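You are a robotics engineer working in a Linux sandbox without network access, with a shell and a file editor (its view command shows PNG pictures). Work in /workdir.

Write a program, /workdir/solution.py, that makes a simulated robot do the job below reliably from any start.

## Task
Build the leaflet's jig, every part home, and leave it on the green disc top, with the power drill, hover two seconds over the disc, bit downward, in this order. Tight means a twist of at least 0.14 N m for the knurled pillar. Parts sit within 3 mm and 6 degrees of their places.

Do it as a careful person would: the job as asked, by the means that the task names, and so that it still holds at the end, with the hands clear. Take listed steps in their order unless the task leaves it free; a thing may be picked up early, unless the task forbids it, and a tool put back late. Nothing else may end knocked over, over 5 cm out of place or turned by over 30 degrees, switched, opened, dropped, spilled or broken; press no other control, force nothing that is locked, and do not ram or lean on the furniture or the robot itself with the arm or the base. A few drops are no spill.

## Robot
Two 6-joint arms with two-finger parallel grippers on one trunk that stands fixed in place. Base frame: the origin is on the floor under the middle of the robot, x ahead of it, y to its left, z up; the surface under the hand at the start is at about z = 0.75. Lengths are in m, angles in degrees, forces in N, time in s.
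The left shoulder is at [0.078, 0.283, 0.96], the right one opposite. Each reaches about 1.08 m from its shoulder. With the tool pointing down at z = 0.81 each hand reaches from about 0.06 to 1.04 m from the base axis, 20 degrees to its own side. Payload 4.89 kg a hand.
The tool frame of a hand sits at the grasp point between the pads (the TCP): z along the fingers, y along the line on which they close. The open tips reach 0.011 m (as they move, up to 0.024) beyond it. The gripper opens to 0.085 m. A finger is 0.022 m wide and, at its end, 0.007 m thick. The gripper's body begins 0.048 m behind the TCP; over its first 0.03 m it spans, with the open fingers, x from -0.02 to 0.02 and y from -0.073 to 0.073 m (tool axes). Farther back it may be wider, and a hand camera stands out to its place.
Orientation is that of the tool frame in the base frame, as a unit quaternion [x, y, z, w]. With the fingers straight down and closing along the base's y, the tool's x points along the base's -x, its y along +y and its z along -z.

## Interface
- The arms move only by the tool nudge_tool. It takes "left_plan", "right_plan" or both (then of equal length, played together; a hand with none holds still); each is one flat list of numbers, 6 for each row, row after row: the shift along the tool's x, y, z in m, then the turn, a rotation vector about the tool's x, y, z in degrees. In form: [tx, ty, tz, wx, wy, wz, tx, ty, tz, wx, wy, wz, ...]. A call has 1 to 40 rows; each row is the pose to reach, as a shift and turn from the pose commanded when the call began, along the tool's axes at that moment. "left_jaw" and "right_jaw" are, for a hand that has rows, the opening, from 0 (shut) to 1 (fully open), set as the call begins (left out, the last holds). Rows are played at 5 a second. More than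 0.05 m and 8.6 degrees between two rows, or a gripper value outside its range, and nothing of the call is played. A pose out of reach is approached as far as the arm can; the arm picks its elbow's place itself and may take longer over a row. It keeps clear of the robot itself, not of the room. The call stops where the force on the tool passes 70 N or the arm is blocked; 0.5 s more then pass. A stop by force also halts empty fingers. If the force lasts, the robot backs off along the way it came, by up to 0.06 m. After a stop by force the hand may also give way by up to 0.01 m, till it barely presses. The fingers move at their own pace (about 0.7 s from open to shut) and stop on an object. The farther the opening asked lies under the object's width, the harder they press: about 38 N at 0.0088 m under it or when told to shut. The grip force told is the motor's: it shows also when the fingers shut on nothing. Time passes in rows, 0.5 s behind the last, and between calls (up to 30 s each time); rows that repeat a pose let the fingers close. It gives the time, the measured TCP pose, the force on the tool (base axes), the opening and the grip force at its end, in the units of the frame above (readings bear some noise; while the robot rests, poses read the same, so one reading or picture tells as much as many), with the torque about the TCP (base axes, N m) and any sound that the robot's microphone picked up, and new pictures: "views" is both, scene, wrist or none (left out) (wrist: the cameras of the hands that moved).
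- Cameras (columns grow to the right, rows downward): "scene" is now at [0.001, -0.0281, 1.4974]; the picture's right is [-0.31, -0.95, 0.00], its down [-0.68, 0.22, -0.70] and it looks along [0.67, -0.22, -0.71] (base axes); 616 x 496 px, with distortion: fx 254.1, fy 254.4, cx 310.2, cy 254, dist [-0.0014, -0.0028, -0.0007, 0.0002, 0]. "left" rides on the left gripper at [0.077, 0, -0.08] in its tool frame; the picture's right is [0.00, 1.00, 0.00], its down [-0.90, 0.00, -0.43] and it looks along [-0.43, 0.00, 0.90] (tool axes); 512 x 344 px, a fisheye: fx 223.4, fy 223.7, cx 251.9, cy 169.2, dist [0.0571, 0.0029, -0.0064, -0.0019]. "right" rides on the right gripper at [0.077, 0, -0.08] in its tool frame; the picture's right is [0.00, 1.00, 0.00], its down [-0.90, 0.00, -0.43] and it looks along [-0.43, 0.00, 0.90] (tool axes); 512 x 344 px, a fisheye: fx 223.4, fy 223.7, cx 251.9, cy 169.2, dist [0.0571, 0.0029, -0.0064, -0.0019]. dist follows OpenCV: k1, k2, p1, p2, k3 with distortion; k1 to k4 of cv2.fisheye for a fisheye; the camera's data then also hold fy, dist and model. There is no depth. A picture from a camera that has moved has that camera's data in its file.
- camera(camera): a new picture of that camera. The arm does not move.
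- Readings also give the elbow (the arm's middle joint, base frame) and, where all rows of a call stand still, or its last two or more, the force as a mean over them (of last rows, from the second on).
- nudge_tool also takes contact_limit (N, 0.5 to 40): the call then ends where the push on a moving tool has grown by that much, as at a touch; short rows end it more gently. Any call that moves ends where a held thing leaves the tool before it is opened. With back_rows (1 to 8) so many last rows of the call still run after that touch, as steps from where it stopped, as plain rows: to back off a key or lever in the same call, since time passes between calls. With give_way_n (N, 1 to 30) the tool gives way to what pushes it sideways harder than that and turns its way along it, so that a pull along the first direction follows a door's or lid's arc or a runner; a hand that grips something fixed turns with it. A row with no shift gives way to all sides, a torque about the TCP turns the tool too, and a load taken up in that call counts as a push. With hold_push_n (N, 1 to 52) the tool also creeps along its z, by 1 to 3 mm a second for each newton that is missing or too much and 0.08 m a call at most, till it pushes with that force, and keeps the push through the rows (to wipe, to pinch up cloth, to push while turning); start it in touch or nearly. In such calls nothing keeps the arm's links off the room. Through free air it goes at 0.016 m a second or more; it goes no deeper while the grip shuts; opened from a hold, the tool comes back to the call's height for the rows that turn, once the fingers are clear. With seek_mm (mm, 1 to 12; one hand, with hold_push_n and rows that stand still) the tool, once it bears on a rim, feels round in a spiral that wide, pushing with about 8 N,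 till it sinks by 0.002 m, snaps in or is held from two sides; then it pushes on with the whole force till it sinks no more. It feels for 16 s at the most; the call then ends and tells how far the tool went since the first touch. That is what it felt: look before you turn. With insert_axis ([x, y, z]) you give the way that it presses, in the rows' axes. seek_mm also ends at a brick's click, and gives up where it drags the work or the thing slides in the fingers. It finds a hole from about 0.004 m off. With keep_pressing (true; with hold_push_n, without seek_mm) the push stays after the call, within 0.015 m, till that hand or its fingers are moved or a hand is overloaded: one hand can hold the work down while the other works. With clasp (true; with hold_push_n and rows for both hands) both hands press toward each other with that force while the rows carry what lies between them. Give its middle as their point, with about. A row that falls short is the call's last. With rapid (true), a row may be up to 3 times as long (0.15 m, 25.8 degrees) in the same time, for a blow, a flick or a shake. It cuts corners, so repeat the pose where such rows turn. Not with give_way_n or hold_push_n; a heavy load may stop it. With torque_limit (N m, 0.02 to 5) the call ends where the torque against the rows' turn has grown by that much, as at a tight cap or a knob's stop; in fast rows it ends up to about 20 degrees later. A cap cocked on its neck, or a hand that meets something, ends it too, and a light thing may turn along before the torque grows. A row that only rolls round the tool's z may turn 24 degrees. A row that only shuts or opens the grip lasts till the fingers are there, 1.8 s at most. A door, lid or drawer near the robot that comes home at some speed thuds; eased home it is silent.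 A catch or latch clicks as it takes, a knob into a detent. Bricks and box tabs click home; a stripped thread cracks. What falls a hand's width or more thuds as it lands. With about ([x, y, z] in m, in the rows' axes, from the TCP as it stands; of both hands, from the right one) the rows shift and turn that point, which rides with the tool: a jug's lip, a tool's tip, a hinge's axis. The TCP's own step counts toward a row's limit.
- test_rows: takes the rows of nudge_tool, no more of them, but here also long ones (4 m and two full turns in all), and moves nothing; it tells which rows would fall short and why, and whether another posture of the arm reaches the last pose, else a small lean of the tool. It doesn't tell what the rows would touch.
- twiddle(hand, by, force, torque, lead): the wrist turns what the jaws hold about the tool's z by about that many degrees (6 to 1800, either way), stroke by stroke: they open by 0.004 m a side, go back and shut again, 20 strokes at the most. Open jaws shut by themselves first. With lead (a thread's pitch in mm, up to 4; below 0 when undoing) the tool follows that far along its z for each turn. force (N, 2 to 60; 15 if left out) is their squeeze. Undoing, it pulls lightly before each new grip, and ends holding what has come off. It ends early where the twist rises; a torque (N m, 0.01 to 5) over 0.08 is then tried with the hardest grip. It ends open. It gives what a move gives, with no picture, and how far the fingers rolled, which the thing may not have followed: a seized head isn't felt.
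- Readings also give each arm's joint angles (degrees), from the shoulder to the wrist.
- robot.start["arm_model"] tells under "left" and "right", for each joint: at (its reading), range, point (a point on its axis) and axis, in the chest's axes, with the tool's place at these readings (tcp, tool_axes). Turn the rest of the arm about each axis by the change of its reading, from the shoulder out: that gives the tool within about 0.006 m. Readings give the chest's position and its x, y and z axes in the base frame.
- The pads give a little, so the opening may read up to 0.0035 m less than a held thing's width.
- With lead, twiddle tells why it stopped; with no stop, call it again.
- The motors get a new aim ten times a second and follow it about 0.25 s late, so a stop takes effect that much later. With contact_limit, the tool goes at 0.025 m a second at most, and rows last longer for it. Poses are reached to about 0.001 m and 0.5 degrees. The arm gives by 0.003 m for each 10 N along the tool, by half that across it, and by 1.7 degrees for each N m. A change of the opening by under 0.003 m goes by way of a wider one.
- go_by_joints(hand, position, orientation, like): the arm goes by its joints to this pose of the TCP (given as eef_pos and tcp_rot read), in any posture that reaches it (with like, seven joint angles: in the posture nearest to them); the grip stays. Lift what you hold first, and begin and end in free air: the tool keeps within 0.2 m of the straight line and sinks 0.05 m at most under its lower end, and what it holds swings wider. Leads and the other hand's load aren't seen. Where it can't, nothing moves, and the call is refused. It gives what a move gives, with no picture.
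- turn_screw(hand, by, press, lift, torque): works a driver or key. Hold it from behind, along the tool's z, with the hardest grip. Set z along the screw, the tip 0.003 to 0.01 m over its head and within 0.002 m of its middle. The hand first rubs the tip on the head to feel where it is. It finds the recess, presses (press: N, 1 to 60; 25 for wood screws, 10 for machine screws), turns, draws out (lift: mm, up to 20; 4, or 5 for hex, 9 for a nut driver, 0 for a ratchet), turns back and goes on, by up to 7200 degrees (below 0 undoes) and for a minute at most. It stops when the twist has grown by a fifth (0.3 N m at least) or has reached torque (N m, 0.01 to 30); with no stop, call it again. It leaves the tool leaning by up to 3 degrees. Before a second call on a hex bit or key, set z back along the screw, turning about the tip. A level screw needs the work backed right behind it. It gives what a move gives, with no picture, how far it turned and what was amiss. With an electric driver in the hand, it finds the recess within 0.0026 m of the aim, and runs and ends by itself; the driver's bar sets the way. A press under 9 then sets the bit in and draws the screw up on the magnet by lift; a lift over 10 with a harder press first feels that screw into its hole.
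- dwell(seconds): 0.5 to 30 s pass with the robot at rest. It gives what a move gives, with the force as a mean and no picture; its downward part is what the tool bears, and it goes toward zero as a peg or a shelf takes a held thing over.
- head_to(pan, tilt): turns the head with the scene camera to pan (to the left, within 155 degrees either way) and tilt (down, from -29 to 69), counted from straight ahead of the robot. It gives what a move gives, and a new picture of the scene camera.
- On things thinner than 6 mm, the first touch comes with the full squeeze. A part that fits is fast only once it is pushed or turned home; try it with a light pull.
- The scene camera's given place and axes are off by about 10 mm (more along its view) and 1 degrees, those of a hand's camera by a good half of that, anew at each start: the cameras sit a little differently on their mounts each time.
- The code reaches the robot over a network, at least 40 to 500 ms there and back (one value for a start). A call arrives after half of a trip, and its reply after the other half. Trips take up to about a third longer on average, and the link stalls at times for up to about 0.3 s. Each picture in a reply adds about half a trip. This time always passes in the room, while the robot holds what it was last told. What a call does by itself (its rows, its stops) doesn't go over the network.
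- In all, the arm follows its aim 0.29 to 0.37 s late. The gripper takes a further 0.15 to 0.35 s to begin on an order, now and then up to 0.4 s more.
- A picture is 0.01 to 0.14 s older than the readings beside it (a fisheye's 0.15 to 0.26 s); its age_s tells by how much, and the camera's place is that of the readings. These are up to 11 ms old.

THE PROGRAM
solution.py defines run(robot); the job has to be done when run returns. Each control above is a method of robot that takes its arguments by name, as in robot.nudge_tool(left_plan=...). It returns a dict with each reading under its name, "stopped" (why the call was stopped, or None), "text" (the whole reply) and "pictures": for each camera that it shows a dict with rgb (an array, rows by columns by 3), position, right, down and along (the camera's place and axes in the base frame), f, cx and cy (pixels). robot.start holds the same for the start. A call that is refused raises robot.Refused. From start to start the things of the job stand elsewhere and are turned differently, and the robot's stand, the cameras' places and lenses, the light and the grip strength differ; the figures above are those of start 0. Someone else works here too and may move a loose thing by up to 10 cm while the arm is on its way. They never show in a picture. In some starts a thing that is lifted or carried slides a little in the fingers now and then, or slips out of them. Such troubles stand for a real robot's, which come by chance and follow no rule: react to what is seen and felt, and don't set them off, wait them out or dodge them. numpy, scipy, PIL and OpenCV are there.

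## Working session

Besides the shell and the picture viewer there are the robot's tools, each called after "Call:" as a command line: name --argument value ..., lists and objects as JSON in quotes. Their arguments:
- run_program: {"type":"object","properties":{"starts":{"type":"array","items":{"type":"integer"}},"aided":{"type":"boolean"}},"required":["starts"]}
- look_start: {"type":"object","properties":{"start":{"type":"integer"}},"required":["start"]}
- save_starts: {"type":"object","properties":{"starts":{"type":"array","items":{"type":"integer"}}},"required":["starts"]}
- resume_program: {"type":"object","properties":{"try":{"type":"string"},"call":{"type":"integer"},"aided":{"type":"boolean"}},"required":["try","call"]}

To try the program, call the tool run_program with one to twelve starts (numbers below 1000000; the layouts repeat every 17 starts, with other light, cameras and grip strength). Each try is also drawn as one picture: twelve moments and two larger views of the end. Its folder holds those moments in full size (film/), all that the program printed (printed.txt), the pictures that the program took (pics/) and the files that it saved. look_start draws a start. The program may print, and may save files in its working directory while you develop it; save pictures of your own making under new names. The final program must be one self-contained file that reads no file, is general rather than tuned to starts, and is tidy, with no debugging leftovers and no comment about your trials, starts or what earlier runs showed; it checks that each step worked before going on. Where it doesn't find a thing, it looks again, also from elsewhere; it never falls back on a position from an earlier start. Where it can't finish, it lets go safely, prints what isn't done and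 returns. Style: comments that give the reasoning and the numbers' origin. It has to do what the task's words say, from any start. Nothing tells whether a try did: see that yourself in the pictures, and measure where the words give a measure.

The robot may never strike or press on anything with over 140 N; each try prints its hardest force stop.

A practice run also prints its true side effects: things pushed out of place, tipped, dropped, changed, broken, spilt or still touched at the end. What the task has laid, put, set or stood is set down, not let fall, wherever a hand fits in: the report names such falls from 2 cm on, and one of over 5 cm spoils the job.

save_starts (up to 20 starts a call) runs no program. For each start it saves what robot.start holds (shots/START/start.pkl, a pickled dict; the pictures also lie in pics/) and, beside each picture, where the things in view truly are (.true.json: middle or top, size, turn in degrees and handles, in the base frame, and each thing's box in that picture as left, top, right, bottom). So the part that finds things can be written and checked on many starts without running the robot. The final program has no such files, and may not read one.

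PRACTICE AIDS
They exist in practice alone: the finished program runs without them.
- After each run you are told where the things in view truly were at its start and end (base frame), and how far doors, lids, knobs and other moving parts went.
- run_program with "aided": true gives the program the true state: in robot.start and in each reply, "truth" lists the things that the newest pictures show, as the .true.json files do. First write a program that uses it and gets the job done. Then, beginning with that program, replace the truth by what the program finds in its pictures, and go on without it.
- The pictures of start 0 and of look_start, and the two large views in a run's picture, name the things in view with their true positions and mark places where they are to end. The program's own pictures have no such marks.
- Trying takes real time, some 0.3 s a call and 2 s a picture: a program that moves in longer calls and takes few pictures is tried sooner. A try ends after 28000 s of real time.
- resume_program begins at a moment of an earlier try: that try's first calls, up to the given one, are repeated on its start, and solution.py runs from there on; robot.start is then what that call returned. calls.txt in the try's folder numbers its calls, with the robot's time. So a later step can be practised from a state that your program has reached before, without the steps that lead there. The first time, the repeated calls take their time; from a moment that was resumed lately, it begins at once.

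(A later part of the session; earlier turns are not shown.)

Call:
run_program --starts '[45,50,58,55]' --aided true

```text
start 45: the program ran to its end; ended at 869 s after 374 calls; force stops 0; side effects: none; picture: runs/028_start45/film.png
truly, at the start (base frame, m): green disc top top [0.756, -0.433, 0.997], turned 2.0 degrees; jig base middle [0.765, 0.26, 0.777], turned -90.0 degrees; jig bridge middle [0.682, 0.26, 0.776], turned -90.0 degrees; knurled pillar middle [0.489, 0.335, 0.771], turned -150.0 degrees; drill bush middle [0.527, 0.142, 0.762], turned 80.0 degrees; knurled pillar middle [0.511, 0.402, 0.771], turned 26.0 degrees; drill bush middle [0.5, 0.193, 0.762], turned -101.0 degrees; power drill middle [0.918, 0.062, 0.888], turned 176.0 degrees; round green disc middle [0.757, -0.433, 0.888], turned 2.0 degrees
truly, at the end (base frame, m): green disc top top [0.756, -0.433, 0.997], turned 2.0 degrees; jig base middle [0.763, 0.263, 0.777], turned -98.0 degrees; jig bridge middle [0.764, 0.264, 0.804], turned -98.0 degrees; knurled pillar middle [0.771, 0.325, 0.794], turned -95.0 degrees; drill bush middle [0.767, 0.285, 0.81], turned -15.0 degrees; knurled pillar middle [0.755, 0.202, 0.794], turned -11.0 degrees; drill bush middle [0.761, 0.242, 0.81], turned -151.0 degrees; power drill middle [0.918, 0.062, 0.888], turned 176.0 degrees; round green disc middle [0.757, -0.433, 0.888], turned 2.0 degrees
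truly, parts that move: drill chuck turns from 0 (shut) to 360 (open) degrees: 0 at the start, 0 to 0 on the way, 0 at the end; drill torque collar turns from 0 (shut) to 240 (open) degrees: 240 at the start, 240 to 240 on the way, 240 at the end; drill speed switch slides from 0 (shut) to 12 (open) mm: 0 at the start, 0 to 0 on the way, 0 at the end; drill trigger slides from 0 (shut) to 9 (open) mm: -0 at the start, -0 to -0 on the way, -0 at the end; battery release button turns from 0 (shut) to 12 (open) degrees: -0 at the start, -0 to -0 on the way, -0 at the end; drill direction switch slides from -5 (shut) to 5 (open) mm: 5 at the start, 5 to 5 on the way, 5 at the end
fit pillar: the pillar 2 met something on its way

start 50: the program ran to its end; ended at 907 s after 399 calls; force stops 0; side effects: none; picture: runs/028_start50/film.png
truly, at the start (base frame, m): green disc top top [0.731, -0.406, 0.997], turned -4.0 degrees; jig base middle [0.715, 0.26, 0.777], turned -90.0 degrees; jig bridge middle [0.632, 0.26, 0.776], turned -90.0 degrees; knurled pillar middle [0.457, 0.247, 0.771], turned 10.0 degrees; drill bush middle [0.458, 0.086, 0.762], turned 87.0 degrees; knurled pillar middle [0.555, 0.295, 0.78], turned 0.0 degrees; drill bush middle [0.446, 0.295, 0.762], turned 72.0 degrees; power drill middle [0.925, 0.015, 0.888], turned 174.0 degrees; round green disc middle [0.731, -0.406, 0.888], turned -4.0 degrees
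truly, at the end (base frame, m): green disc top top [0.731, -0.406, 0.997], turned -4.0 degrees; jig base middle [0.71, 0.26, 0.777], turned -98.0 degrees; jig bridge middle [0.711, 0.26, 0.804], turned -98.0 degrees; knurled pillar middle [0.702, 0.198, 0.794], turned -131.0 degrees; drill bush middle [0.708, 0.238, 0.81], turned 13.0 degrees; knurled pillar middle [0.719, 0.321, 0.794], turned 33.0 degrees; drill bush middle [0.714, 0.282, 0.81], turned -32.0 degrees; power drill middle [0.925, 0.015, 0.888], turned 174.0 degrees; round green disc middle [0.731, -0.406, 0.888], turned -4.0 degrees
truly, parts that move: drill chuck turns from 0 (shut) to 360 (open) degrees: 0 at the start, 0 to 0 on the way, 0 at the end; drill torque collar turns from 0 (shut) to 240 (open) degrees: 240 at the start, 240 to 240 on the way, 240 at the end; drill trigger slides from 0 (shut) to 9 (open) mm: -0 at the start, -0 to -0 on the way, -0 at the end; battery release button turns from 0 (shut) to 12 (open) degrees: -0 at the start, -0 to -0 on the way, -0 at the end; drill speed switch slides from 0 (shut) to 12 (open) mm: 0 at the start, 0 to 0 on the way, 0 at the end; drill direction switch slides from -5 (shut) to 5 (open) mm: 5 at the start, 5 to 5 on the way, 5 at the end
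fit pillar: the pillar 2 met something on its way
fit bridge: the bridge is no longer where it was

start 58: the program ran to its end; ended at 898 s after 368 calls; force stops 0; side effects: none; picture: runs/028_start58/film.png
truly, at the start (base frame, m): green disc top top [0.754, -0.417, 0.997], turned -2.0 degrees; jig base middle [0.765, 0.21, 0.777], turned -90.0 degrees; jig bridge middle [0.682, 0.21, 0.776], turned -90.0 degrees; knurled pillar middle [0.53, 0.329, 0.771], turned 73.0 degrees; drill bush middle [0.641, 0.039, 0.762], turned -147.0 degrees; knurled pillar middle [0.605, 0.245, 0.78], turned 0.0 degrees; drill bush middle [0.494, 0.125, 0.762], turned -157.0 degrees; power drill middle [0.988, 0.011, 0.888], turned -164.0 degrees; round green disc middle [0.754, -0.417, 0.888], turned -2.0 degrees
truly, at the end (base frame, m): green disc top top [0.754, -0.417, 0.997], turned -2.0 degrees; jig base middle [0.767, 0.208, 0.777], turned -100.0 degrees; jig bridge middle [0.767, 0.209, 0.804], turned -100.0 degrees; knurled pillar middle [0.756, 0.147, 0.794], turned -70.0 degrees; drill bush middle [0.77, 0.23, 0.81], turned 115.0 degrees; knurled pillar middle [0.778, 0.269, 0.794], turned 26.0 degrees; drill bush middle [0.763, 0.187, 0.81], turned 159.0 degrees; power drill middle [0.988, 0.011, 0.888], turned -164.0 degrees; round green disc middle [0.754, -0.417, 0.888], turned -2.0 degrees
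truly, parts that move: drill chuck turns from 0 (shut) to 360 (open) degrees: 0 at the start, 0 to 0 on the way, 0 at the end; drill torque collar turns from 0 (shut) to 240 (open) degrees: 240 at the start, 240 to 240 on the way, 240 at the end; drill speed switch slides from 0 (shut) to 12 (open) mm: 0 at the start, 0 to 0 on the way, 0 at the end; battery release button turns from 0 (shut) to 12 (open) degrees: -0 at the start, -0 to -0 on the way, -0 at the end; drill trigger slides from 0 (shut) to 9 (open) mm: -0 at the start, -0 to -0 on the way, -0 at the end; drill direction switch slides from -5 (shut) to 5 (open) mm: 5 at the start, 5 to 5 on the way, 5 at the end
fit pillar: the pillar 2 met something on its way

start 55: the program ran to its end; ended at 964 s after 442 calls; force stops 0; side effects: none; picture: runs/028_start55/film.png
truly, at the start (base frame, m): green disc top top [0.811, -0.526, 0.997], turned -2.0 degrees; jig base middle [0.815, 0.11, 0.777], turned -90.0 degrees; jig bridge middle [0.732, 0.11, 0.776], turned -90.0 degrees; knurled pillar middle [0.616, -0.095, 0.771], turned -62.0 degrees; drill bush middle [0.585, 0.076, 0.762], turned -20.0 degrees; knurled pillar middle [0.536, 0.203, 0.771], turned 114.0 degrees; drill bush middle [0.655, 0.015, 0.77], turned 0.0 degrees; power drill middle [0.968, -0.051, 0.888], turned 165.0 degrees; round green disc middle [0.812, -0.526, 0.888], turned -2.0 degrees
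truly, at the end (base frame, m): green disc top top [0.811, -0.526, 0.997], turned -2.0 degrees; jig base middle [0.809, 0.17, 0.777], turned -101.0 degrees; jig bridge middle [0.808, 0.17, 0.804], turned -101.0 degrees; knurled pillar middle [0.796, 0.109, 0.794], turned -97.0 degrees; drill bush middle [0.804, 0.148, 0.81], turned -80.0 degrees; knurled pillar middle [0.821, 0.231, 0.794], turned 166.0 degrees; drill bush middle [0.813, 0.191, 0.81], turned -101.0 degrees; power drill middle [0.968, -0.051, 0.888], turned 165.0 degrees; round green disc middle [0.812, -0.526, 0.888], turned -2.0 degrees
truly, parts that move: drill chuck turns from 0 (shut) to 360 (open) degrees: 0 at the start, 0 to 0 on the way, 0 at the end; drill torque collar turns from 0 (shut) to 240 (open) degrees: 240 at the start, 240 to 240 on the way, 240 at the end; drill speed switch slides from 0 (shut) to 12 (open) mm: 0 at the start, 0 to 0 on the way, 0 at the end; drill trigger slides from 0 (shut) to 9 (open) mm: -0 at the start, -0 to -0 on the way, -0 at the end; battery release button turns from 0 (shut) to 12 (open) degrees: -0 at the start, -0 to -0 on the way, -0 at the end; drill direction switch slides from -5 (shut) to 5 (open) mm: 5 at the start, 5 to 5 on the way, 5 at the end
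fit pillar: the pillar 2 did not go in
fit pillar: the pillar 1 did not go in
fit bridge: there is no room to grip the bridge
```

```bash
cd /workdir; for r in 45 50 58 55; do echo == $r; grep -E "LIED|fit_part|!!!!|====|TRUE (knurled|drill bush).*tilt [1-9]" runs/028_start$r/log.txt | cut -c1-110 | sed 's/^ *//'; done
```

```text
== 45
==== survey () t=0.0
==== fit_pillar (0,) t=59.2
fit_part [0.49, 0.334, 0.7685] tilt 0 az 0 [0.29, 0.32] 
TRUE knurled pillar [0.612, 0.256, 0.782] yaw 148.0 tilt 90
fit_part [0.6117, 0.2531, 0.7821] tilt 90 az 56 [0.33, 0.33] 
LIED
!!!! fit pillar: the pillar 2 met something on its way
TRUE knurled pillar [0.613, 0.255, 0.782] yaw 147.0 tilt 90
fit_part [0.6126, 0.2517, 0.7829] tilt 90 az 56 [0.32, 0.35] 
fit_part [0.6119, 0.1936, 0.7885] tilt 0 az 0 [0.52, 0.28] 
==== fit_pillar (3,) t=372.1
fit_part [0.5115, 0.4012, 0.7685] tilt 0 az 0 [0.44, 0.38] 
TRUE knurled pillar [0.754, 0.201, 0.818] yaw -18.0 tilt 1
==== fit_bridge () t=530.6
==== fit_bush (1,) t=574.3
fit_part [0.5275, 0.1408, 0.768] tilt 0 az 0 [0.57, 0.58] 
TRUE drill bush [0.609, 0.196, 0.781] yaw 150.0 tilt 90
fit_part [0.6126, 0.2005, 0.7819] tilt 87 az 59 [0.62, 0.62] 
fit_part [0.6119, 0.1941, 0.788] tilt 0 az 0 [0.73, 0.62] 
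==== fit_bush (2,) t=718.8
fit_part [0.501, 0.1928, 0.768] tilt 0 az 0 [0.62, 0.54] 
TRUE drill bush [0.609, 0.196, 0.781] yaw -30.0 tilt 90
fit_part [0.6127, 0.2001, 0.7817] tilt 90 az 59 [0.57, 0.64] 
fit_part [0.613, 0.1944, 0.788] tilt 0 az 0 [0.73, 0.66] 
==== <lambda> () t=864.7
==== <lambda> () t=864.7
==== return_drill () t=864.7
==== clear_hands () t=864.7
== 50
==== survey () t=0.0
==== fit_pillar (0,) t=57.8
fit_part [0.5555, 0.296, 0.7775] tilt 0 az 0 [0.47, 0.31] 
==== fit_pillar (3,) t=203.8
fit_part [0.4578, 0.2478, 0.7685] tilt 0 az 0 [0.33, 0.35] 
TRUE knurled pillar [0.56, 0.199, 0.782] yaw -150.0 tilt 90
fit_part [0.559, 0.2032, 0.7812] tilt 90 az -61 [0.35, 0.23] 
LIED
!!!! fit pillar: the pillar 2 met something on its way
fit_part [0.5592, 0.2031, 0.78] tilt 93 az -61 [0.36, 0.24] 
fit_part [0.5614, 0.1993, 0.7885] tilt 0 az 0 [0.56, 0.3] 
==== fit_bridge () t=519.6
!!!! fit bridge: the bridge is no longer where it was
==== fit_bush (1,) t=587.1
fit_part [0.4465, 0.2965, 0.768] tilt 0 az 0 [0.61, 0.52] 
TRUE drill bush [0.562, 0.196, 0.781] yaw 150.0 tilt 90
fit_part [0.5653, 0.2028, 0.7816] tilt 87 az 59 [0.61, 0.59] 
fit_part [0.5624, 0.1968, 0.788] tilt 0 az 0 [0.71, 0.64] 
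==== fit_bush (2,) t=747.9
fit_part [0.4585, 0.0865, 0.768] tilt 0 az 0 [0.62, 0.54] 
TRUE drill bush [0.558, 0.198, 0.781] yaw 150.0 tilt 90
fit_part [0.5622, 0.204, 0.7816] tilt 87 az 59 [0.61, 0.59] 
fit_part [0.5631, 0.1964, 0.788] tilt 0 az 0 [0.71, 0.62] 
==== <lambda> () t=902.8
==== <lambda> () t=902.8
==== return_drill () t=902.8
==== clear_hands () t=902.8
== 58
==== survey () t=0.0
==== fit_pillar (0,) t=59.8
fit_part [0.6037, 0.244, 0.7775] tilt 0 az 0 [0.5, 0.3] 
==== fit_pillar (3,) t=205.8
fit_part [0.5282, 0.3285, 0.7685] tilt 0 az 0 [0.39, 0.41] 
TRUE knurled pillar [0.605, 0.147, 0.782] yaw 32.0 tilt 90
fit_part [0.6026, 0.148, 0.7817] tilt 90 az -56 [0.33, 0.25] 
LIED
!!!! fit pillar: the pillar 2 met something on its way
TRUE knurled pillar [0.605, 0.145, 0.782] yaw 33.0 tilt 90
fit_part [0.6017, 0.147, 0.7819] tilt 90 az -56 [0.33, 0.25] 
fit_part [0.6077, 0.1421, 0.7885] tilt 0 az 0 [0.58, 0.32] 
TRUE knurled pillar [0.76, 0.146, 0.815] yaw -70.0 tilt 2
==== fit_bridge () t=541.1
==== fit_bush (1,) t=584.5
fit_part [0.6405, 0.0384, 0.768] tilt 0 az 0 [0.66, 0.59] 
TRUE drill bush [0.61, 0.144, 0.781] yaw 150.0 tilt 90
fit_part [0.6114, 0.148, 0.7812] tilt 87 az 59 [0.61, 0.63] 
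fit_part [0.608, 0.1431, 0.788] tilt 0 az 0 [0.73, 0.65] 
TRUE drill bush [0.769, 0.227, 0.838] yaw 118.0 tilt 1
==== fit_bush (2,) t=736.8
fit_part [0.4932, 0.1238, 0.768] tilt 0 az 0 [0.58, 0.62] 
TRUE drill bush [0.609, 0.144, 0.781] yaw -30.0 tilt 90
fit_part [0.6101, 0.1479, 0.7813] tilt 90 az 59 [0.58, 0.65] 
fit_part [0.6086, 0.1424, 0.788] tilt 0 az 0 [0.72, 0.66] 
TRUE drill bush [0.762, 0.185, 0.838] yaw 161.0 tilt 1
==== <lambda> () t=893.6
==== <lambda> () t=893.6
==== return_drill () t=893.6
==== clear_hands () t=893.6
== 55
==== survey () t=0.0
==== fit_pillar (0,) t=56.1
fit_part [0.5363, 0.2049, 0.7685] tilt 0 az 0 [0.31, 0.33] 
TRUE knurled pillar [0.669, 0.106, 0.782] yaw 153.0 tilt 90
fit_part [0.6685, 0.1054, 0.7827] tilt 90 az 64 [0.34, 0.34] 
LIED
TRUE knurled pillar [0.663, 0.111, 0.791] yaw 95.0 tilt 180
fit_part [0.664, 0.1127, 0.7885] tilt 0 az 0 [0.48, 0.24] 
TRUE knurled pillar [0.818, 0.232, 0.816] yaw 127.0 tilt 179
!!!! fit pillar: the pillar 2 did not go in
TRUE knurled pillar [0.662, 0.112, 0.791] yaw 99.0 tilt 180
fit_part [0.6633, 0.1136, 0.7885] tilt 0 az 0 [0.49, 0.25] 
TRUE knurled pillar [0.822, 0.232, 0.815] yaw 131.0 tilt 180
!!!! fit pillar: the pillar 1 did not go in
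TRUE knurled pillar [0.662, 0.113, 0.791] yaw 102.0 tilt 180
fit_part [0.663, 0.1152, 0.7885] tilt 0 az 0 [0.51, 0.26] 
TRUE knurled pillar [0.661, 0.11, 0.782] yaw 151.0 tilt 90
fit_part [0.6626, 0.1141, 0.7832] tilt 87 az -117 [0.37, 0.32] 
fit_part [0.6632, 0.1141, 0.7885] tilt 0 az 0 [0.55, 0.33] 
TRUE knurled pillar [0.818, 0.234, 0.814] yaw 168.0 tilt 1
==== fit_pillar (3,) t=544.0
fit_part [0.6169, -0.0934, 0.7685] tilt 0 az 0 [0.48, 0.25] 
TRUE knurled pillar [0.793, 0.113, 0.827] yaw -106.0 tilt 1
==== fit_bridge () t=680.2
!!!! fit bridge: there is no room to grip the bridge
==== fit_bush (1,) t=750.4
fit_part [0.6568, 0.0164, 0.776] tilt 0 az 0 [0.71, 0.67] 
==== fit_bush (2,) t=815.1
fit_part [0.5863, 0.0776, 0.768] tilt 0 az 0 [0.66, 0.66] 
TRUE drill bush [0.659, 0.046, 0.781] yaw -29.0 tilt 90
fit_part [0.6631, 0.0536, 0.7818] tilt 90 az 61 [0.67, 0.63] 
fit_part [0.6632, 0.0507, 0.788] tilt 0 az 0 [0.72, 0.65] 
TRUE drill bush [0.806, 0.152, 0.838] yaw -65.0 tilt 1
==== <lambda> () t=960.2
==== <lambda> () t=960.2
==== return_drill () t=960.2
==== clear_hands () t=960.2
```

```bash
cd /workdir; ls; cat build.sh; wc -l src/*.py; cat src/00_head.py src/10_view.py
```

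```text
build.sh
dev
old
pics
runs
shots
solution.py
src
src_v19
src_v20
src_v21
start0
#!/bin/bash
# usage: build.sh [dev]
cd /workdir; cat src/*.py > solution.py; [ "$1" = dev ] && cat dev/wrap.py >> solution.py; [ -n "$2" ] && cat $2 >> solution.py
python3 -c "import ast;ast.parse(open('/workdir/solution.py').read())"; python3 -m pyflakes solution.py 2>/dev/null; wc -l solution.py
  135 src/00_head.py
  237 src/10_view.py
  216 src/20_find.py
  337 src/30_hand.py
   88 src/35_drill.py
  157 src/36_jig.py
  679 src/40_job.py
 1849 total
"""Builds the leaflet's drill jig, leaves it on the green disc and hovers the drill over the disc.

The leaflet reads "screw tight, click bushes in": (1) the blue base, (2) two knurled pillars into its
outer holes, (3) the orange bridge over their pins, (4) two brass bushes into the bridge.

The left hand builds the jig on the board, the right hand serves the disc, which lies beyond the left
arm's reach. The jig and the drill pass from one hand to the other by being set down between them.
All places come from the pictures of this run. Sizes of the things and of the gripper were measured in
calibrated hand-camera pictures. Lengths are in m, angles in degrees, forces in N.
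"""
import itertools
from collections import namedtuple

import cv2
import numpy as np
from scipy import ndimage
from scipy.spatial.transform import Rotation

UP = np.array([0.0, 0.0, 1.0])
DOWN = np.array([[-1.0, 0, 0], [0, 1, 0], [0, 0, -1]])  # fingers down, camera on the robot's side

# Heights: the table is at 0.75 by the robot's description; every set-down still feels for its support.
TABLE_Z = 0.75
BOARD_Z = TABLE_Z + 0.02
BOARD_SIZE = (0.24, 0.26)
DISC_Z = TABLE_Z + 0.247
DISC_TOP_RADIUS, DISC_RADIUS = 0.262, 0.336

# holes: (place along the plate, radius). channel: the colour channel in which the plate is bright.
Plate = namedtuple("Plate", "name length width thick holes channel")
BASE = Plate("base", 0.176, 0.054, 0.014, ((-0.062, 0.0042), (-0.022, 0.0069), (0.022, 0.0069), (0.062, 0.0042)), 2)
BRIDGE = Plate("bridge", 0.160, 0.040, 0.012, ((-0.062, 0.0064), (-0.022, 0.0081), (0.022, 0.0081), (0.062, 0.0064)), 0)

# Turned parts as stacked cylinders from the foot up: (bottom, top, radius). The second one is gripped, and the
# part's middle is that one's. tilts: from upright, at which it can lie on two of its rims or lean on something.
Turned = namedtuple("Turned", "name steps middle tilts")
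PILLAR = Turned("pillar", ((0.0, 0.011, 0.004), (0.011, 0.026, 0.0125), (0.026, 0.042, 0.0056)), 0.0185, (0, 52, 90, 116))
BUSH = Turned("bush", ((0.0, 0.012, 0.0076), (0.012, 0.024, 0.012)), 0.018, (0, 40, 71, 90, 120, 150, 180))
THREAD_DEPTH = 0.006  # a pillar drops this far into the base before its thread bears
TIGHT = 0.14  # N m, by the task
BRIDGE_UP = 0.027  # from the base's top to the bridge's in the finished jig: knurl and bridge

# The drill in its own axes: x along the bit from the handle's middle, z up from its foot.
DRILL_MARKS = ((0.017, 0.0, 0.2317), (0.078, 0.0, 0.0357))  # orange: speed switch, battery release
DRILL_TRIGGER = np.array([0.034, 0.0, 0.152])  # orange too
DRILL_TIP = np.array([0.22, 0.0, 0.198])
DRILL_HEAD = np.array([0.026, 0.0, 0.198])  # on the bit's axis, over the centre of mass
DRILL_HANDLE = np.array([-0.004, 0.0, 0.1])  # a finger here stays 0.01 under the trigger
HEAD_WIDTH, HANDLE_DEPTH = 0.06, 0.046
HANDLE_SLANT = 7  # the handle leans toward the chuck; pads that don't match that would tip the drill

# Shapes to keep clear of, as rounded boxes in the thing's own axes: (middle, half sizes, rounding).
DRILL_SHAPE = (((0.018, 0, 0.026), (0.049, 0.028, 0.016), 0.01), ((0, 0, 0.11), (0.012, 0, 0.06), 0.02),
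               ((0, 0, 0.198), (0.06, 0, 0), 0.034), ((0.1, 0, 0.198), (0.03, 0, 0), 0.026),
               ((0.18, 0, 0.198), (0.04, 0, 0), 0.005))
BOARD_SHAPE = (((0, 0, -0.01), (BOARD_SIZE[0] / 2, BOARD_SIZE[1] / 2, 0.01), 0),)
PART_SHAPE = {PILLAR: (((0, 0, 0.003), (0, 0, 0.006), 0.015),), BUSH: (((0, 0, -0.003), (0, 0, 0), 0.015),)}  # about the middle
PLATE_SHAPE = {p: (((0, 0, -p.thick / 2), (p.length / 2, p.width / 2, p.thick / 2), 0),) for p in (BASE, BRIDGE)}

# The gripper. Shut on these parts its tips reach 0.024 beyond the TCP.
OPENING = 0.085
TIPS = 0.024
CAMERA_AT = np.array([0.077, 0.0, -0.08])
CAMERA_ALONG = np.array([-0.43, 0.0, 0.903])

# Of a thing that stands: a plate's place is the middle of its top face, any other thing's lies at its foot.
Pose = namedtuple("Pose", "place yaw")
Lie = namedtuple("Lie", "middle axis")  # of a turned part; the axis points from its foot to its top


class Trouble(Exception):
    """A step did not work."""


def turn(axis, degrees):
    c, s, _ = heading(degrees)
    return np.array([[c, -s, 0], [s, c, 0], [0, 0, 1]] if axis == "z" else [[c, 0, s], [0, 1, 0], [-s, 0, c]])


def heading(degrees):
    return np.array([np.cos(np.radians(degrees)), np.sin(np.radians(degrees)), 0.0])


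def bearing(v):
    return float(np.degrees(np.arctan2(v[1], v[0])))


def wrap(degrees, period=360.0):
    return (degrees + period / 2) % period - period / 2


def unit(v):
    return v / np.linalg.norm(v)


def tilt_of(axis):
    return float(np.degrees(np.arccos(np.clip(axis[2], -1, 1))))


def at(place, z):
    return np.array([place[0], place[1], z])


def apart(a, b):
    """Level distance."""
    return float(np.hypot(a[0] - b[0], a[1] - b[1]))


def tool(yaw=0.0, lean=0.0):
    """Tool axes: fingers down, leant by `lean` toward the heading `yaw`, the camera on the side behind."""
    return turn("z", yaw) @ turn("y", -lean) @ DOWN


def within(pose, point):
    """A point given in a thing's own axes."""
    return pose.place + turn("z", pose.yaw) @ point


def covers(pose, size, points):
    """Whether points lie over or under a thing of this length and width."""
    return np.all(abs((points - pose.place) @ turn("z", pose.yaw))[..., :2] < np.divide(size, 2), -1)


def raised(goal, height):
    return goal[0] + UP * height, goal[1]


def backed(goal, distance):
    """The tool pose drawn back along the fingers."""
    return goal[0] - goal[1][:, 2] * distance, goal[1]


def finger_reach(width):
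    """How far the tips reach beyond the TCP: they move on an arc."""
    return TIPS + 0.001 - 0.014 * (width / OPENING) ** 2
# ---------------------------------------------------------------- pictures

class View:
    """A picture with its camera.

    `mount` corrects the told camera pose (a shift and a turn in its own axes), `balance` its colour cast.
    """

    def __init__(self, picture, mount=np.zeros(6), balance=np.ones(3), width=OPENING):
        self.raw, self.balance, self.width = picture["rgb"].astype(np.float32), balance, width
        u, _, v = np.linalg.svd(np.array([picture["right"], picture["down"], picture["along"]], float).T)
        self.told = np.array(picture["position"], float), u @ v
        self.focal = np.array([picture["f"], picture.get("fy", picture["f"])])
        self.middle = np.array([picture["cx"], picture["cy"]])
        self.fisheye = picture.get("model") == "fisheye"
        self.dist = picture["dist"]
        self._free = None
        self.correct(mount)

    def correct(self, mount):
        place, axes = self.told
        self.place = place + axes @ mount[:3]
        self.axes = axes @ Rotation.from_rotvec(mount[3:6]).as_matrix()
        return self

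    def _bend(self, angle):
        k, a2 = self.dist, angle * angle
        return 1 + a2 * (k[0] + a2 * (k[1] + a2 * (k[2] + a2 * k[3])))

    def _pixels(self, local):
        off = np.hypot(local[..., 0], local[..., 1]) + 1e-12
        if self.fisheye:
            angle = np.minimum(np.arctan2(off, local[..., 2]), 1.6)
            scale = angle * self._bend(angle) / off
        else:  # the scene camera's distortion is about a pixel, and it serves only for the first rough look
            scale = 1 / np.maximum(local[..., 2], 1e-3)
        return local[..., :2] * scale[..., None] * self.focal + self.middle

    def project(self, points):
        return self._pixels((np.asarray(points) - self.place) @ self.axes)

    def ray(self, pixel):
        xy = (np.asarray(pixel, float) - self.middle) / self.focal
        off = np.linalg.norm(xy) + 1e-12
        angle = np.arctan(off)
        if self.fisheye:
            for _ in range(8):
                angle = off / self._bend(angle)
        return self.axes @ np.append(xy / off * np.sin(angle), np.cos(angle))

    def free(self):
        """Mask of the pixels that show the room, not the own fingers or the lens's dark rim."""
        if self._free is None:
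            mask = np.ones(self.raw.shape[:2], np.uint8)
            if self.fisheye:
                mask[:] = 0
                cv2.circle(mask, tuple(int(v) for v in self.middle), int(1.12 * self.focal[0]), 1, -1)
                tip, half = finger_reach(self.width) + 0.001, self.width / 2
                boxes = [((-0.02, 0.02), (-0.075, 0.075), (-0.09, -0.046))]
                for side in (-1, 1):
                    boxes.append(((-0.012, 0.012), (side * (half - 0.001), side * (half + 0.015)), (-0.03, tip)))
                    boxes.append(((-0.02, 0.02), (side * (half - 0.004), side * (half + 0.034)), (-0.06, tip - 0.036)))
                axes = np.array([[0, 1, 0], np.cross(CAMERA_ALONG, [0, 1, 0]), CAMERA_ALONG]).T
                shift = (self.place - self.told[0]) @ self.told[1]
                for box in boxes:
                    corners = self._pixels((np.array(list(itertools.product(*box))) - CAMERA_AT) @ axes - shift)
                    cv2.fillConvexPoly(mask, cv2.convexHull(corners.astype(np.int32)), 0)
            self._free = mask
        return self._free

    def sample(self, points=None, pixels=None):
        """Colours at an array (rows, columns) of points or pixels, and whether each is in sight."""
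        pixels = (self.project(points) if pixels is None else pixels).astype(np.float32)
        colour = cv2.remap(self.raw, pixels[..., 0], pixels[..., 1], cv2.INTER_LINEAR) * self.balance
        return colour, cv2.remap(self.free(), pixels[..., 0], pixels[..., 1], cv2.INTER_NEAREST) > 0


def level_grid(middle, half, z, step):
    """Points of a level rectangle: x down the rows, y along the columns."""
    xs, ys = (middle[i] + np.arange(-half[i], half[i] + step / 2, step) for i in (0, 1))
    x, y = np.meshgrid(xs, ys, indexing="ij")
    return np.stack([x, y, np.full_like(x, z)], -1)


def is_colour(name, rgb):
    """Ratios of the channels, so that brightness drops out; the limits leave room for a colour cast."""
    r, g, b = (rgb[..., i].astype(np.float32) + 4 for i in range(3))
    if name == "base":
        return (b > 1.3 * g) & (b > 1.7 * r) & (b > 45)
    if name == "bridge":
        return (r > 1.5 * g) & (r > 2.1 * b) & (r > 60)
    if name == "switch":  # the same orange, but against the light it is a dark red
        return (r > 1.33 * g) & (r > 1.45 * b) & (r > 32)
    if name == "bush":
        return (g > 1.9 * b) & (r > 1.9 * b) & (r < 1.55 * g) & (r > 0.85 * g) & (g > 30)
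    return (r > 1.1 * b) & (r < 1.5 * g) & (g > 1.08 * b) & (g < 1.9 * b) & (r > 60)  # the board's wood


def rectangles(views, colour, grid, speck=1):
    """Patches of a colour as rectangles in the grid's plane: (middle, yaw of the long side, length, width).

    Most of the views must agree, and what is thinner than `speck` steps of the grid is left out.
    """
    votes = sum((is_colour(colour, rgb) - 0.45) * seen for rgb, seen in (v.sample(grid) for v in views))
    mask = cv2.morphologyEx((votes > 0).astype(np.uint8), cv2.MORPH_OPEN, np.ones((speck, speck), np.uint8))
    step = grid[1, 0, 0] - grid[0, 0, 0]
    found = []
    for outline in cv2.findContours(mask, cv2.RETR_EXTERNAL, cv2.CHAIN_APPROX_SIMPLE)[0]:
        corners = cv2.boxPoints(cv2.minAreaRect(outline))[:, ::-1] * step + grid[0, 0, :2]
        short, long = sorted((corners[1] - corners[0], corners[2] - corners[1]), key=np.linalg.norm)
        found.append((at(corners.mean(0), grid[0, 0, 2]), bearing(long),
                      np.linalg.norm(long) + step, np.linalg.norm(short) + step))
    return found


# ---------------------------------------------------------------- the two plates

def spot_plate(view, plate, top, near=(0.7, 0.1), half=(0.4, 0.55)):
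    """The patch whose size fits the plate best, or None. Its side faces widen it by up to its thickness."""
    best, least = None, 1.0
    for middle, yaw, length, width in rectangles([view], plate.name, level_grid(near, half, top - plate.thick / 3, 0.002)):
        miss = max(abs(length - plate.length - 0.004) / 0.03, abs(width - plate.width - 0.006) / 0.022)
        if miss < least:
            best, least = Pose(at(middle, top), yaw), miss
    return best


def plate_outline(plate):
    """Points on the top face's edges and holes, their normals out of the material, and which lie on holes."""
    rows = []
    for side in (-1, 1):  # the last 0.01 of each side is rounded
        rows += [(u, side * plate.width / 2, 0, side, 0) for u in np.linspace(-1, 1, 31) * (plate.length / 2 - 0.01)]
        rows += [(side * plate.length / 2, v, side, 0, 0) for v in np.linspace(-1, 1, 13) * (plate.width / 2 - 0.009)]
    for u, radius in plate.holes:
        rows += [(u + radius * c, radius * s, -c, -s, 1) for c, s, _ in map(heading, range(0, 360, 20))]
    rows = np.array(rows)
    flat = np.zeros((len(rows), 1))
    return np.hstack([rows[:, :2], flat]), np.hstack([rows[:, 2:4], flat]), rows[:, 4] > 0


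def plate_edges(view, plate, pose, reach):
    """Seeks the outline up to `reach` pixels from where it should be.

    Returns the found points in the plate's frame, their pixels, their pixel normals, and which lie on holes.
    """
    local, normals, on_hole = plate_outline(plate)
    axes = turn("z", pose.yaw)
    normals = normals @ axes.T
    # Where a side face shows, the plate's colour ends at that face's lower edge.
    facing = ((view.place - pose.place - local @ axes.T) * normals).sum(1) > 0
    local[facing & ~on_hole, 2] = -plate.thick
    points = local @ axes.T + pose.place
    pixels = view.project(points)
    across = (view.project(points + 1e-4 * np.cross(UP, normals)) - pixels) @ np.array([[0, -1], [1, 0]])
    across *= np.sign(((view.project(points + 1e-4 * normals) - pixels) * across).sum(1))[:, None]
    across /= np.linalg.norm(across, axis=1, keepdims=True) + 1e-12
    steps = np.arange(-reach - 2, reach + 2.01, 0.25)
    rgb, seen = view.sample(pixels=pixels[:, None] + across[:, None] * steps[:, None])
    # A hole is dark in the plate's bright channel. At the outline the plate's colour ends, whatever lies behind.
    own = rgb[..., plate.channel]
    signal = np.where(on_hole[:, None], -own, (rgb.sum(-1) - own) / 2 - 0.8 * own)
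    slope = ndimage.gaussian_filter1d(signal, 2.5, axis=1, order=1) * 4
    rows = np.arange(len(local))
    peak = slope[:, 8:-8].argmax(1) + 8
    before, top, after = (slope[rows, peak + i] for i in (-1, 0, 1))
    offset = steps[peak] + 0.125 * (before - after) / np.minimum(before - 2 * top + after, -1e-6)
    good = (top > 4) & (abs(offset) < reach - 0.3) & seen.all(1) & is_colour(plate.name, rgb[rows, peak - 8])
    return local[good], (pixels + across * offset[:, None])[good], across[good], on_hole[good]


def fit_plates(views, poses, mount=None, known=False):
    """Fits the plates' poses ({plate: pose}) to their edges in all views, and with `mount` the camera's too.

    Heights stay as given, and with `known` the whole poses do. Returns the poses, the mount and the share of
    the outlines that was found within half a pixel.
    """
    plates, count = list(poses), 3 * len(poses)
    start = np.concatenate([np.append(poses[p].place[:2], poses[p].yaw) for p in plates] + [[0.0]]
                           + ([] if mount is None else [mount]))
    # The unknown after the poses: blur and glare let the bright board grow into the plates by part of a pixel.
    doubt = np.array(([1e-5, 1e-5, 1e-3] if known else [0.02, 0.02, 20]) * len(plates) + [0.3]
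                     + [0.003] * (len(start) - count - 1))
    x = start.copy()

    def pose_of(x, i):
        return Pose(at(x[3 * i:], poses[plates[i]].place[2]), x[3 * i + 2])

    def misses(x):
        if mount is not None:
            for view in views:
                view.correct(x[count + 1:])
        out = []
        for view, i, (local, pixels, across, on_hole) in edges:
            place, yaw = pose_of(x, i)
            out.append(((view.project(local @ turn("z", yaw).T + place) - pixels) * across).sum(1) + x[count] * ~on_hole)
        return np.concatenate(out)

    for reach in (6, 3, 2) if mount is None else (8, 5, 3, 2):
        edges = [(view, i, plate_edges(view, p, pose_of(x, i), reach)) for view in views for i, p in enumerate(plates)]
        for _ in range(4):  # Gauss-Newton; Cauchy weights drop the edges that belong to something else
            now = misses(x)
            weight = 1 / np.hypot(1, now / max(0.3, reach / 5))
            jacobian = np.stack([(misses(x + d) - now) / 1e-6 for d in np.eye(len(x)) * 1e-6], 1)
            x = x - np.linalg.lstsq(np.vstack([jacobian * weight[:, None], np.diag(1 / doubt)]),
                                    np.append(now * weight, (x - start) / doubt), rcond=None)[0]
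    share = (abs(misses(x)) < 0.5).sum() / (len(edges) * len(plate_outline(BASE)[0]))
    return {p: pose_of(x, i) for i, p in enumerate(plates)}, x[count + 1:], share


def match_plate(view, plate, guess, floor, least=0.25):
    """The plate's pose in a picture, where it was thought to be or elsewhere, or None. floor(place) is a height.

    Slid by the pitch of its holes a plate still fits in part, so those places are tried as well. Where its
    ends are hidden they fit equally, so the place where it was counts for a quarter more.
    """
    starts = [Pose(within(guess, (slide, 0, 0)), guess.yaw) for slide in (0, 0.042, -0.042)]
    for height in (TABLE_Z, BOARD_Z, DISC_Z):
        spot = spot_plate(view, plate, guess.place[2] - floor(guess.place) + height, guess.place, (0.25, 0.25))
        starts += [spot] if spot and floor(spot.place) == height else []
    fits = [fit_plates([view], {plate: start}) for start in starts]
    poses, _, share = max(fits, key=lambda fit: fit[2] * (1.25 if fit is fits[0] else 1))
    place, yaw = poses[plate]
    return Pose(place, guess.yaw + wrap(yaw - guess.yaw, 180)) if share > least else None


def mottling(view, pose):
    """The faint pattern of the bridge's paint, as a unit vector: all that tells its faces and its ends apart."""
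    local = level_grid((0, 0), (BRIDGE.length / 2 - 0.006, BRIDGE.width / 2 - 0.004), 0, 0.001)
    rgb, seen = view.sample(local @ turn("z", pose.yaw).T + pose.place)
    seen &= is_colour("bridge", rgb)
    for u, radius in BRIDGE.holes:
        seen &= np.hypot(local[..., 0] - u, local[..., 1]) > radius + 0.003
    # Its spots are 0.01 to 0.02 wide: what is finer is grain, what is coarser is shading.
    fine, coarse = (ndimage.gaussian_filter(np.log(rgb.sum(-1) + 4) * seen, steps) / (ndimage.gaussian_filter(seen * 1.0, steps) + 1e-6)
                    for steps in (1.5, 8))
    pattern = ((fine - coarse) * seen).ravel()
    return unit(np.clip(pattern, -2 * pattern.std(), 2 * pattern.std()) + 1e-9)
```

```bash
cd /workdir; cat src/20_find.py
```

```text
# ---------------------------------------------------------------- board, disc and drill

def spot_board(views, near):
    """The wooden board's pose, or None. It is nearly square, so its yaw counts within a quarter turn."""
    grid = level_grid(near, (0.3, 0.3), BOARD_Z, 0.002)
    for middle, yaw, length, width in rectangles(views, "wood", grid, 5):  # the grate's bars glint in its colour
        if abs(length - BOARD_SIZE[1]) < 0.025 and abs(width - BOARD_SIZE[0]) < 0.025:
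            return Pose(middle, wrap(yaw, 90))
    return None


def white_balance(view, board):
    """Channel gains that give the board the colour which it has under a neutral cast."""
    rgb, seen = view.sample(level_grid(board.place, (0.1, 0.1), BOARD_Z, 0.004))
    wood = np.median(rgb[seen & is_colour("wood", rgb)] / view.balance, axis=0)
    return np.array([1.14, 1.0, 0.76]) * wood[1] / wood


def spot_disc(views):
    """The middle of the disc's top face and the share of its rim that shows there.

    The face is bluer than the green shoulder round it, by 0.05 in the logarithm of blue over green.
    """
    step = 0.004
    grid = level_grid((0.75, -0.3), (0.65, 0.75), DISC_Z, step)
    votes = np.zeros(grid.shape[:2])
    angles = range(0, 360, 4)
    for view in views:
        rgb, seen = view.sample(grid)
        rgb = ndimage.gaussian_filter(rgb, (1, 1, 0))
        seen = ndimage.binary_erosion(seen & (rgb[..., 1] > 60), iterations=3)
        slope = np.stack(np.gradient(np.log((rgb[..., 2] + 4) / (rgb[..., 1] + 4))), -1) * seen[..., None]
        size = np.linalg.norm(slope, axis=-1) + 1e-9
        for out in (heading(a)[:2] for a in angles):
            rim = np.minimum(size / 0.01, 1) * (slope @ out < -0.9 * size)
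            votes += ndimage.shift(rim, np.round(-out * DISC_TOP_RADIUS / step), order=0)
    best = np.unravel_index(ndimage.gaussian_filter(votes, 1).argmax(), votes.shape)
    return grid[best], votes[best] / len(angles) / len(views)


def orange_marks(view):
    """The orange patches of a picture: (ray, solid angle)."""
    mask = is_colour("switch", view.raw * view.balance) * view.free()
    _, _, stats, middles = cv2.connectedComponentsWithStats(cv2.morphologyEx(mask, cv2.MORPH_CLOSE, np.ones((3, 3), np.uint8)))
    return [(view.ray(m), s[cv2.CC_STAT_AREA] / view.focal[0] ** 2) for s, m in zip(stats[1:], middles[1:])]


def shows_mark(view, point):
    """Whether a switch of the drill shows within 0.01 of a point; the fingers pass it with 0.012 to spare."""
    line = point - view.place
    return any(np.linalg.norm(np.cross(ray, line)) < 0.01 and size * (line @ line) > 30e-6 for ray, size in orange_marks(view))


def spot_drill(views, floor):
    """The standing drill's pose (foot under its handle, heading of its bit) from its orange marks, or None.

    The leaflet and the bridge show orange too, so both marks must be at their heights in two pictures.
    """
    rays = [(view.place, *mark) for view in views for mark in orange_marks(view)]
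    marks = []
    for _, _, height in DRILL_MARKS:
        points = []
        for place, ray, size in rays:
            way = (floor + height - place[2]) / min(ray[2], -1e-6)
            if 0.05 < way < 0.7 and 80e-6 < size * way ** 2 < 900e-6:  # the marks show 150 to 750 square mm
                points.append(place + way * ray)
        groups = [[q for q in points if apart(p, q) < 0.008] for p in points]
        marks.append([(np.median(g, axis=0), len(g)) for g in groups if len(g) > 1])
    spacing = DRILL_MARKS[1][0] - DRILL_MARKS[0][0]
    pairs = [(m + n, switch, release) for (switch, m), (release, n) in itertools.product(*marks)
             if abs(apart(switch, release) - spacing) < 0.008]
    if not pairs:
        return None
    _, switch, release = max(pairs, key=lambda pair: pair[0])
    yaw = bearing(release - switch)
    return Pose(at(switch - heading(yaw) * DRILL_MARKS[0][0], floor), yaw)


# ---------------------------------------------------------------- pillars and bushes

CUBE = np.array(list(itertools.product(range(-2, 3), repeat=3)))
SCREEN = np.array([p for p in itertools.product(np.arange(-0.0275, 0.028, 0.0025), repeat=2) if np.hypot(*p) < 0.028])


def likeness(part, rgb):
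    """0 to 1. Steel is the one neutral colour here: the floor under the grate is teal, the board warm."""
    if part.name == "bush":
        return is_colour("bush", rgb).astype(float)
    r, g, b = (rgb[..., i] + 4 for i in range(3))
    return np.exp(-(np.log(r / b) / 0.2) ** 2 - (np.log(g * g / r / b) / 0.2) ** 2) * np.clip(g / 20 - 1.3, 0, 1)


def spot_parts(views, part, grid, known):
    """Places where a part may be, the likeliest first: round patches of its colour with none round them.

    `known` are balls round other things; what shows there belongs to them.
    """
    radius = np.hypot(*np.mgrid[-16:17, -16:17]) * (grid[1, 0, 0] - grid[0, 0, 0])
    inside, ring = radius < 0.011, (radius > 0.018) & (radius < 0.024)
    total, count = 0, 0.3  # what only one picture shows counts for less
    for view in views:
        rgb, seen = view.sample(grid)
        rays, lines = view.place - grid, view.place - known[:, :3]
        rays /= np.linalg.norm(rays, axis=-1, keepdims=True)
        # Seen from more than 40 degrees aside, the grate's bars look like steel.
        seen = ndimage.minimum_filter(seen, 21) & (rays[..., 2] > 0.75)
        seen &= np.all(rays @ lines.T < np.sqrt((lines ** 2).sum(1) - (known[:, 3] + 0.01) ** 2), -1)
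        score = cv2.filter2D(likeness(part, rgb), -1, inside / inside.sum() - 1.5 * ring / ring.sum())
        total, count = total + ndimage.maximum_filter(score, 11) * seen, count + seen  # its height is not yet known
    score = ndimage.gaussian_filter(total / count, 2)
    peaks = np.argwhere((score == ndimage.maximum_filter(score, 21)) & (score > 0.15))
    return [grid[i, j] for i, j in sorted(peaks, key=lambda p: -score[p[0], p[1]])]


def pierced(part, axis, points, toward, ways):
    """Whether a line from each point (counted from the part's middle) runs through the part."""
    spots = points[:, None] + ways[:, None] * toward
    along = spots @ axis
    off = (spots ** 2).sum(-1) - along ** 2
    return np.any([(abs(along + part.middle - (low + high) / 2) < (high - low) / 2) & (off < (0.97 * radius) ** 2)
                   for low, high, radius in part.steps], (0, 2))


def part_edges(part, axis, toward):
    """Points and tangents of the rims and flanks that show from a direction."""
    side = unit(np.cross(axis, toward) + 1e-6)
    front = np.cross(side, axis)
    rows = []
    for low, high, radius in part.steps:
        angles = np.linspace(0, 2 * np.pi, round(radius * 2400), endpoint=False)[:, None]
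        out, round_ = np.cos(angles) * side + np.sin(angles) * front, np.cos(angles) * front - np.sin(angles) * side
        rows += [np.hstack([axis * (h - part.middle) + radius * out, round_]) for h in (low, high)]
        heights = np.arange(low + 0.001, high, 0.002 / max(axis @ np.cross(toward, side), 0.05))
        rows += [[*(axis * (h - part.middle) + r * side), *axis] for h in heights for r in (-radius, radius)]
    rows = np.vstack(rows)
    rows = rows[~pierced(part, axis, rows[:, :3], toward, np.arange(0.001, 0.03, 0.002))]
    return rows[:, :3], rows[:, 3:]


class PartSight:
    """Scores a pose of a part in one picture: contrast along its edges, times its colour within over that round it."""

    def __init__(self, view, part):
        self.view, self.part = view, part
        rgb = view.raw * view.balance
        seen = view.free().astype(np.float32)
        slopes = np.gradient(np.log(ndimage.gaussian_filter(rgb, (0.6, 0.6, 0)) + 15), axis=(1, 0))
        self.slopes = [(slope * seen[..., None]).astype(np.float32) for slope in slopes]
        self.colour = np.dstack([likeness(part, rgb) * seen, seen]).astype(np.float32)

    def scores(self, lie, shifts):
        view, (middle, axis) = self.view, lie
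        toward = unit(view.place - middle)
        moves = view.project(middle + shifts) - view.project(middle)

        def read(image, pixels):
            return cv2.remap(image, (pixels[:, None] + moves).astype(np.float32), None, cv2.INTER_LINEAR)

        points, tangents = part_edges(self.part, axis, toward)
        pixels = view.project(middle + points)
        along = view.project(middle + points + 1e-4 * tangents) - pixels
        along = (along / np.linalg.norm(along, axis=1, keepdims=True)).astype(np.float32)[..., None, None]
        slope = read(self.slopes[0], pixels) * along[:, 1] - read(self.slopes[1], pixels) * along[:, 0]
        edges = np.tanh(np.sqrt(np.einsum("ijk,ijk->ij", slope, slope)) / 0.25).mean(0)
        side = unit(np.cross(axis, toward) + 1e-6)
        screen = SCREEN @ np.array([side, np.cross(side, toward)])
        covered = pierced(self.part, axis, screen, toward, np.arange(-0.02, 0.021, 0.002))
        colour = read(self.colour, view.project(middle + screen))
        inside, outside = colour[covered].mean(0), colour[~covered].mean(0)
        return edges * np.maximum(inside[:, 0] / (inside[:, 1] + 0.05) - outside[:, 0] / (outside[:, 1] + 0.05), 0)


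def extent(part, axis, way=-UP):
    """How far the part reaches from its middle in a direction; downward, if none is given."""
    return max(radius * np.linalg.norm(np.cross(axis, way)) + (h - part.middle) * (axis @ way)
               for low, high, radius in part.steps for h in (low, high))


def resting(part, near, floors):
    """The ways in which a part may stand or lie on one of the heights `floors`, or stand in a hole there."""
    axes = [turn("z", yaw) @ turn("y", tilt) @ UP for tilt in part.tilts for yaw in range(0, 360, 24 if tilt % 180 else 360)]
    sunk = [floor - part.steps[0][1] for floor in floors if floor > TABLE_Z]
    sunk += [floor - THREAD_DEPTH for floor in floors if floor > BOARD_Z and part is PILLAR]
    return ([Lie(at(near, floor + extent(part, axis)), axis) for floor in floors for axis in axes]
            + [Lie(at(near, foot + part.middle), UP) for foot in sunk])


def fit_part(views, part, lies, reach):
    """Fits a part, beginning with each of `lies` shifted by up to `reach`. Returns its lie and each view's score."""
    sights = [PartSight(view, part) for view in views]

    def ranked(lies, shifts):
        found = []
        for lie in lies:
            scores = np.mean([sight.scores(lie, shifts) for sight in sights], 0)
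            found.append((scores.max(), Lie(lie.middle + shifts[scores.argmax()], lie.axis)))
        return sorted(found, key=lambda pair: -pair[0])

    def refined(lie):
        standing = abs(lie.axis[2]) > 0.999
        for swing, step in ((0.2, 0.001), (0.1, 0.0007), (0.1, 0.0005), (0.05, 0.0003)):
            side = unit(np.cross(lie.axis, UP) + 1e-6)
            swings = [(0, 0)] if standing else itertools.product((-swing, 0, swing), repeat=2)
            axes = [unit(lie.axis + a * side + b * np.cross(side, lie.axis)) for a, b in swings]
            score, lie = ranked([Lie(lie.middle, axis) for axis in axes], CUBE * step)[0]
        return score * (1.1 if standing else 1), lie  # two more unknowns fit any picture a little better

    rough = [lie for _, lie in ranked(lies, level_grid((0, 0), (reach, reach), 0, 0.0015).reshape(-1, 3))]
    _, lie = max(map(refined, rough[:3] + [lie for lie in rough[3:] if lie.axis[2] > 0.999]), key=lambda pair: pair[0])
    scores = [sight.scores(lie, np.zeros((1, 3)))[0] for sight in sights]
    if lie.axis[2] > 0.999:  # the pictures give the height within 0.003; what it stands on gives it better
        heights = [other.middle[2] for other in lies if other.axis[2] > 0.999]
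        lie = Lie(at(lie.middle, min(heights, key=lambda z: abs(z - lie.middle[2]))), UP)
    return lie, scores
```

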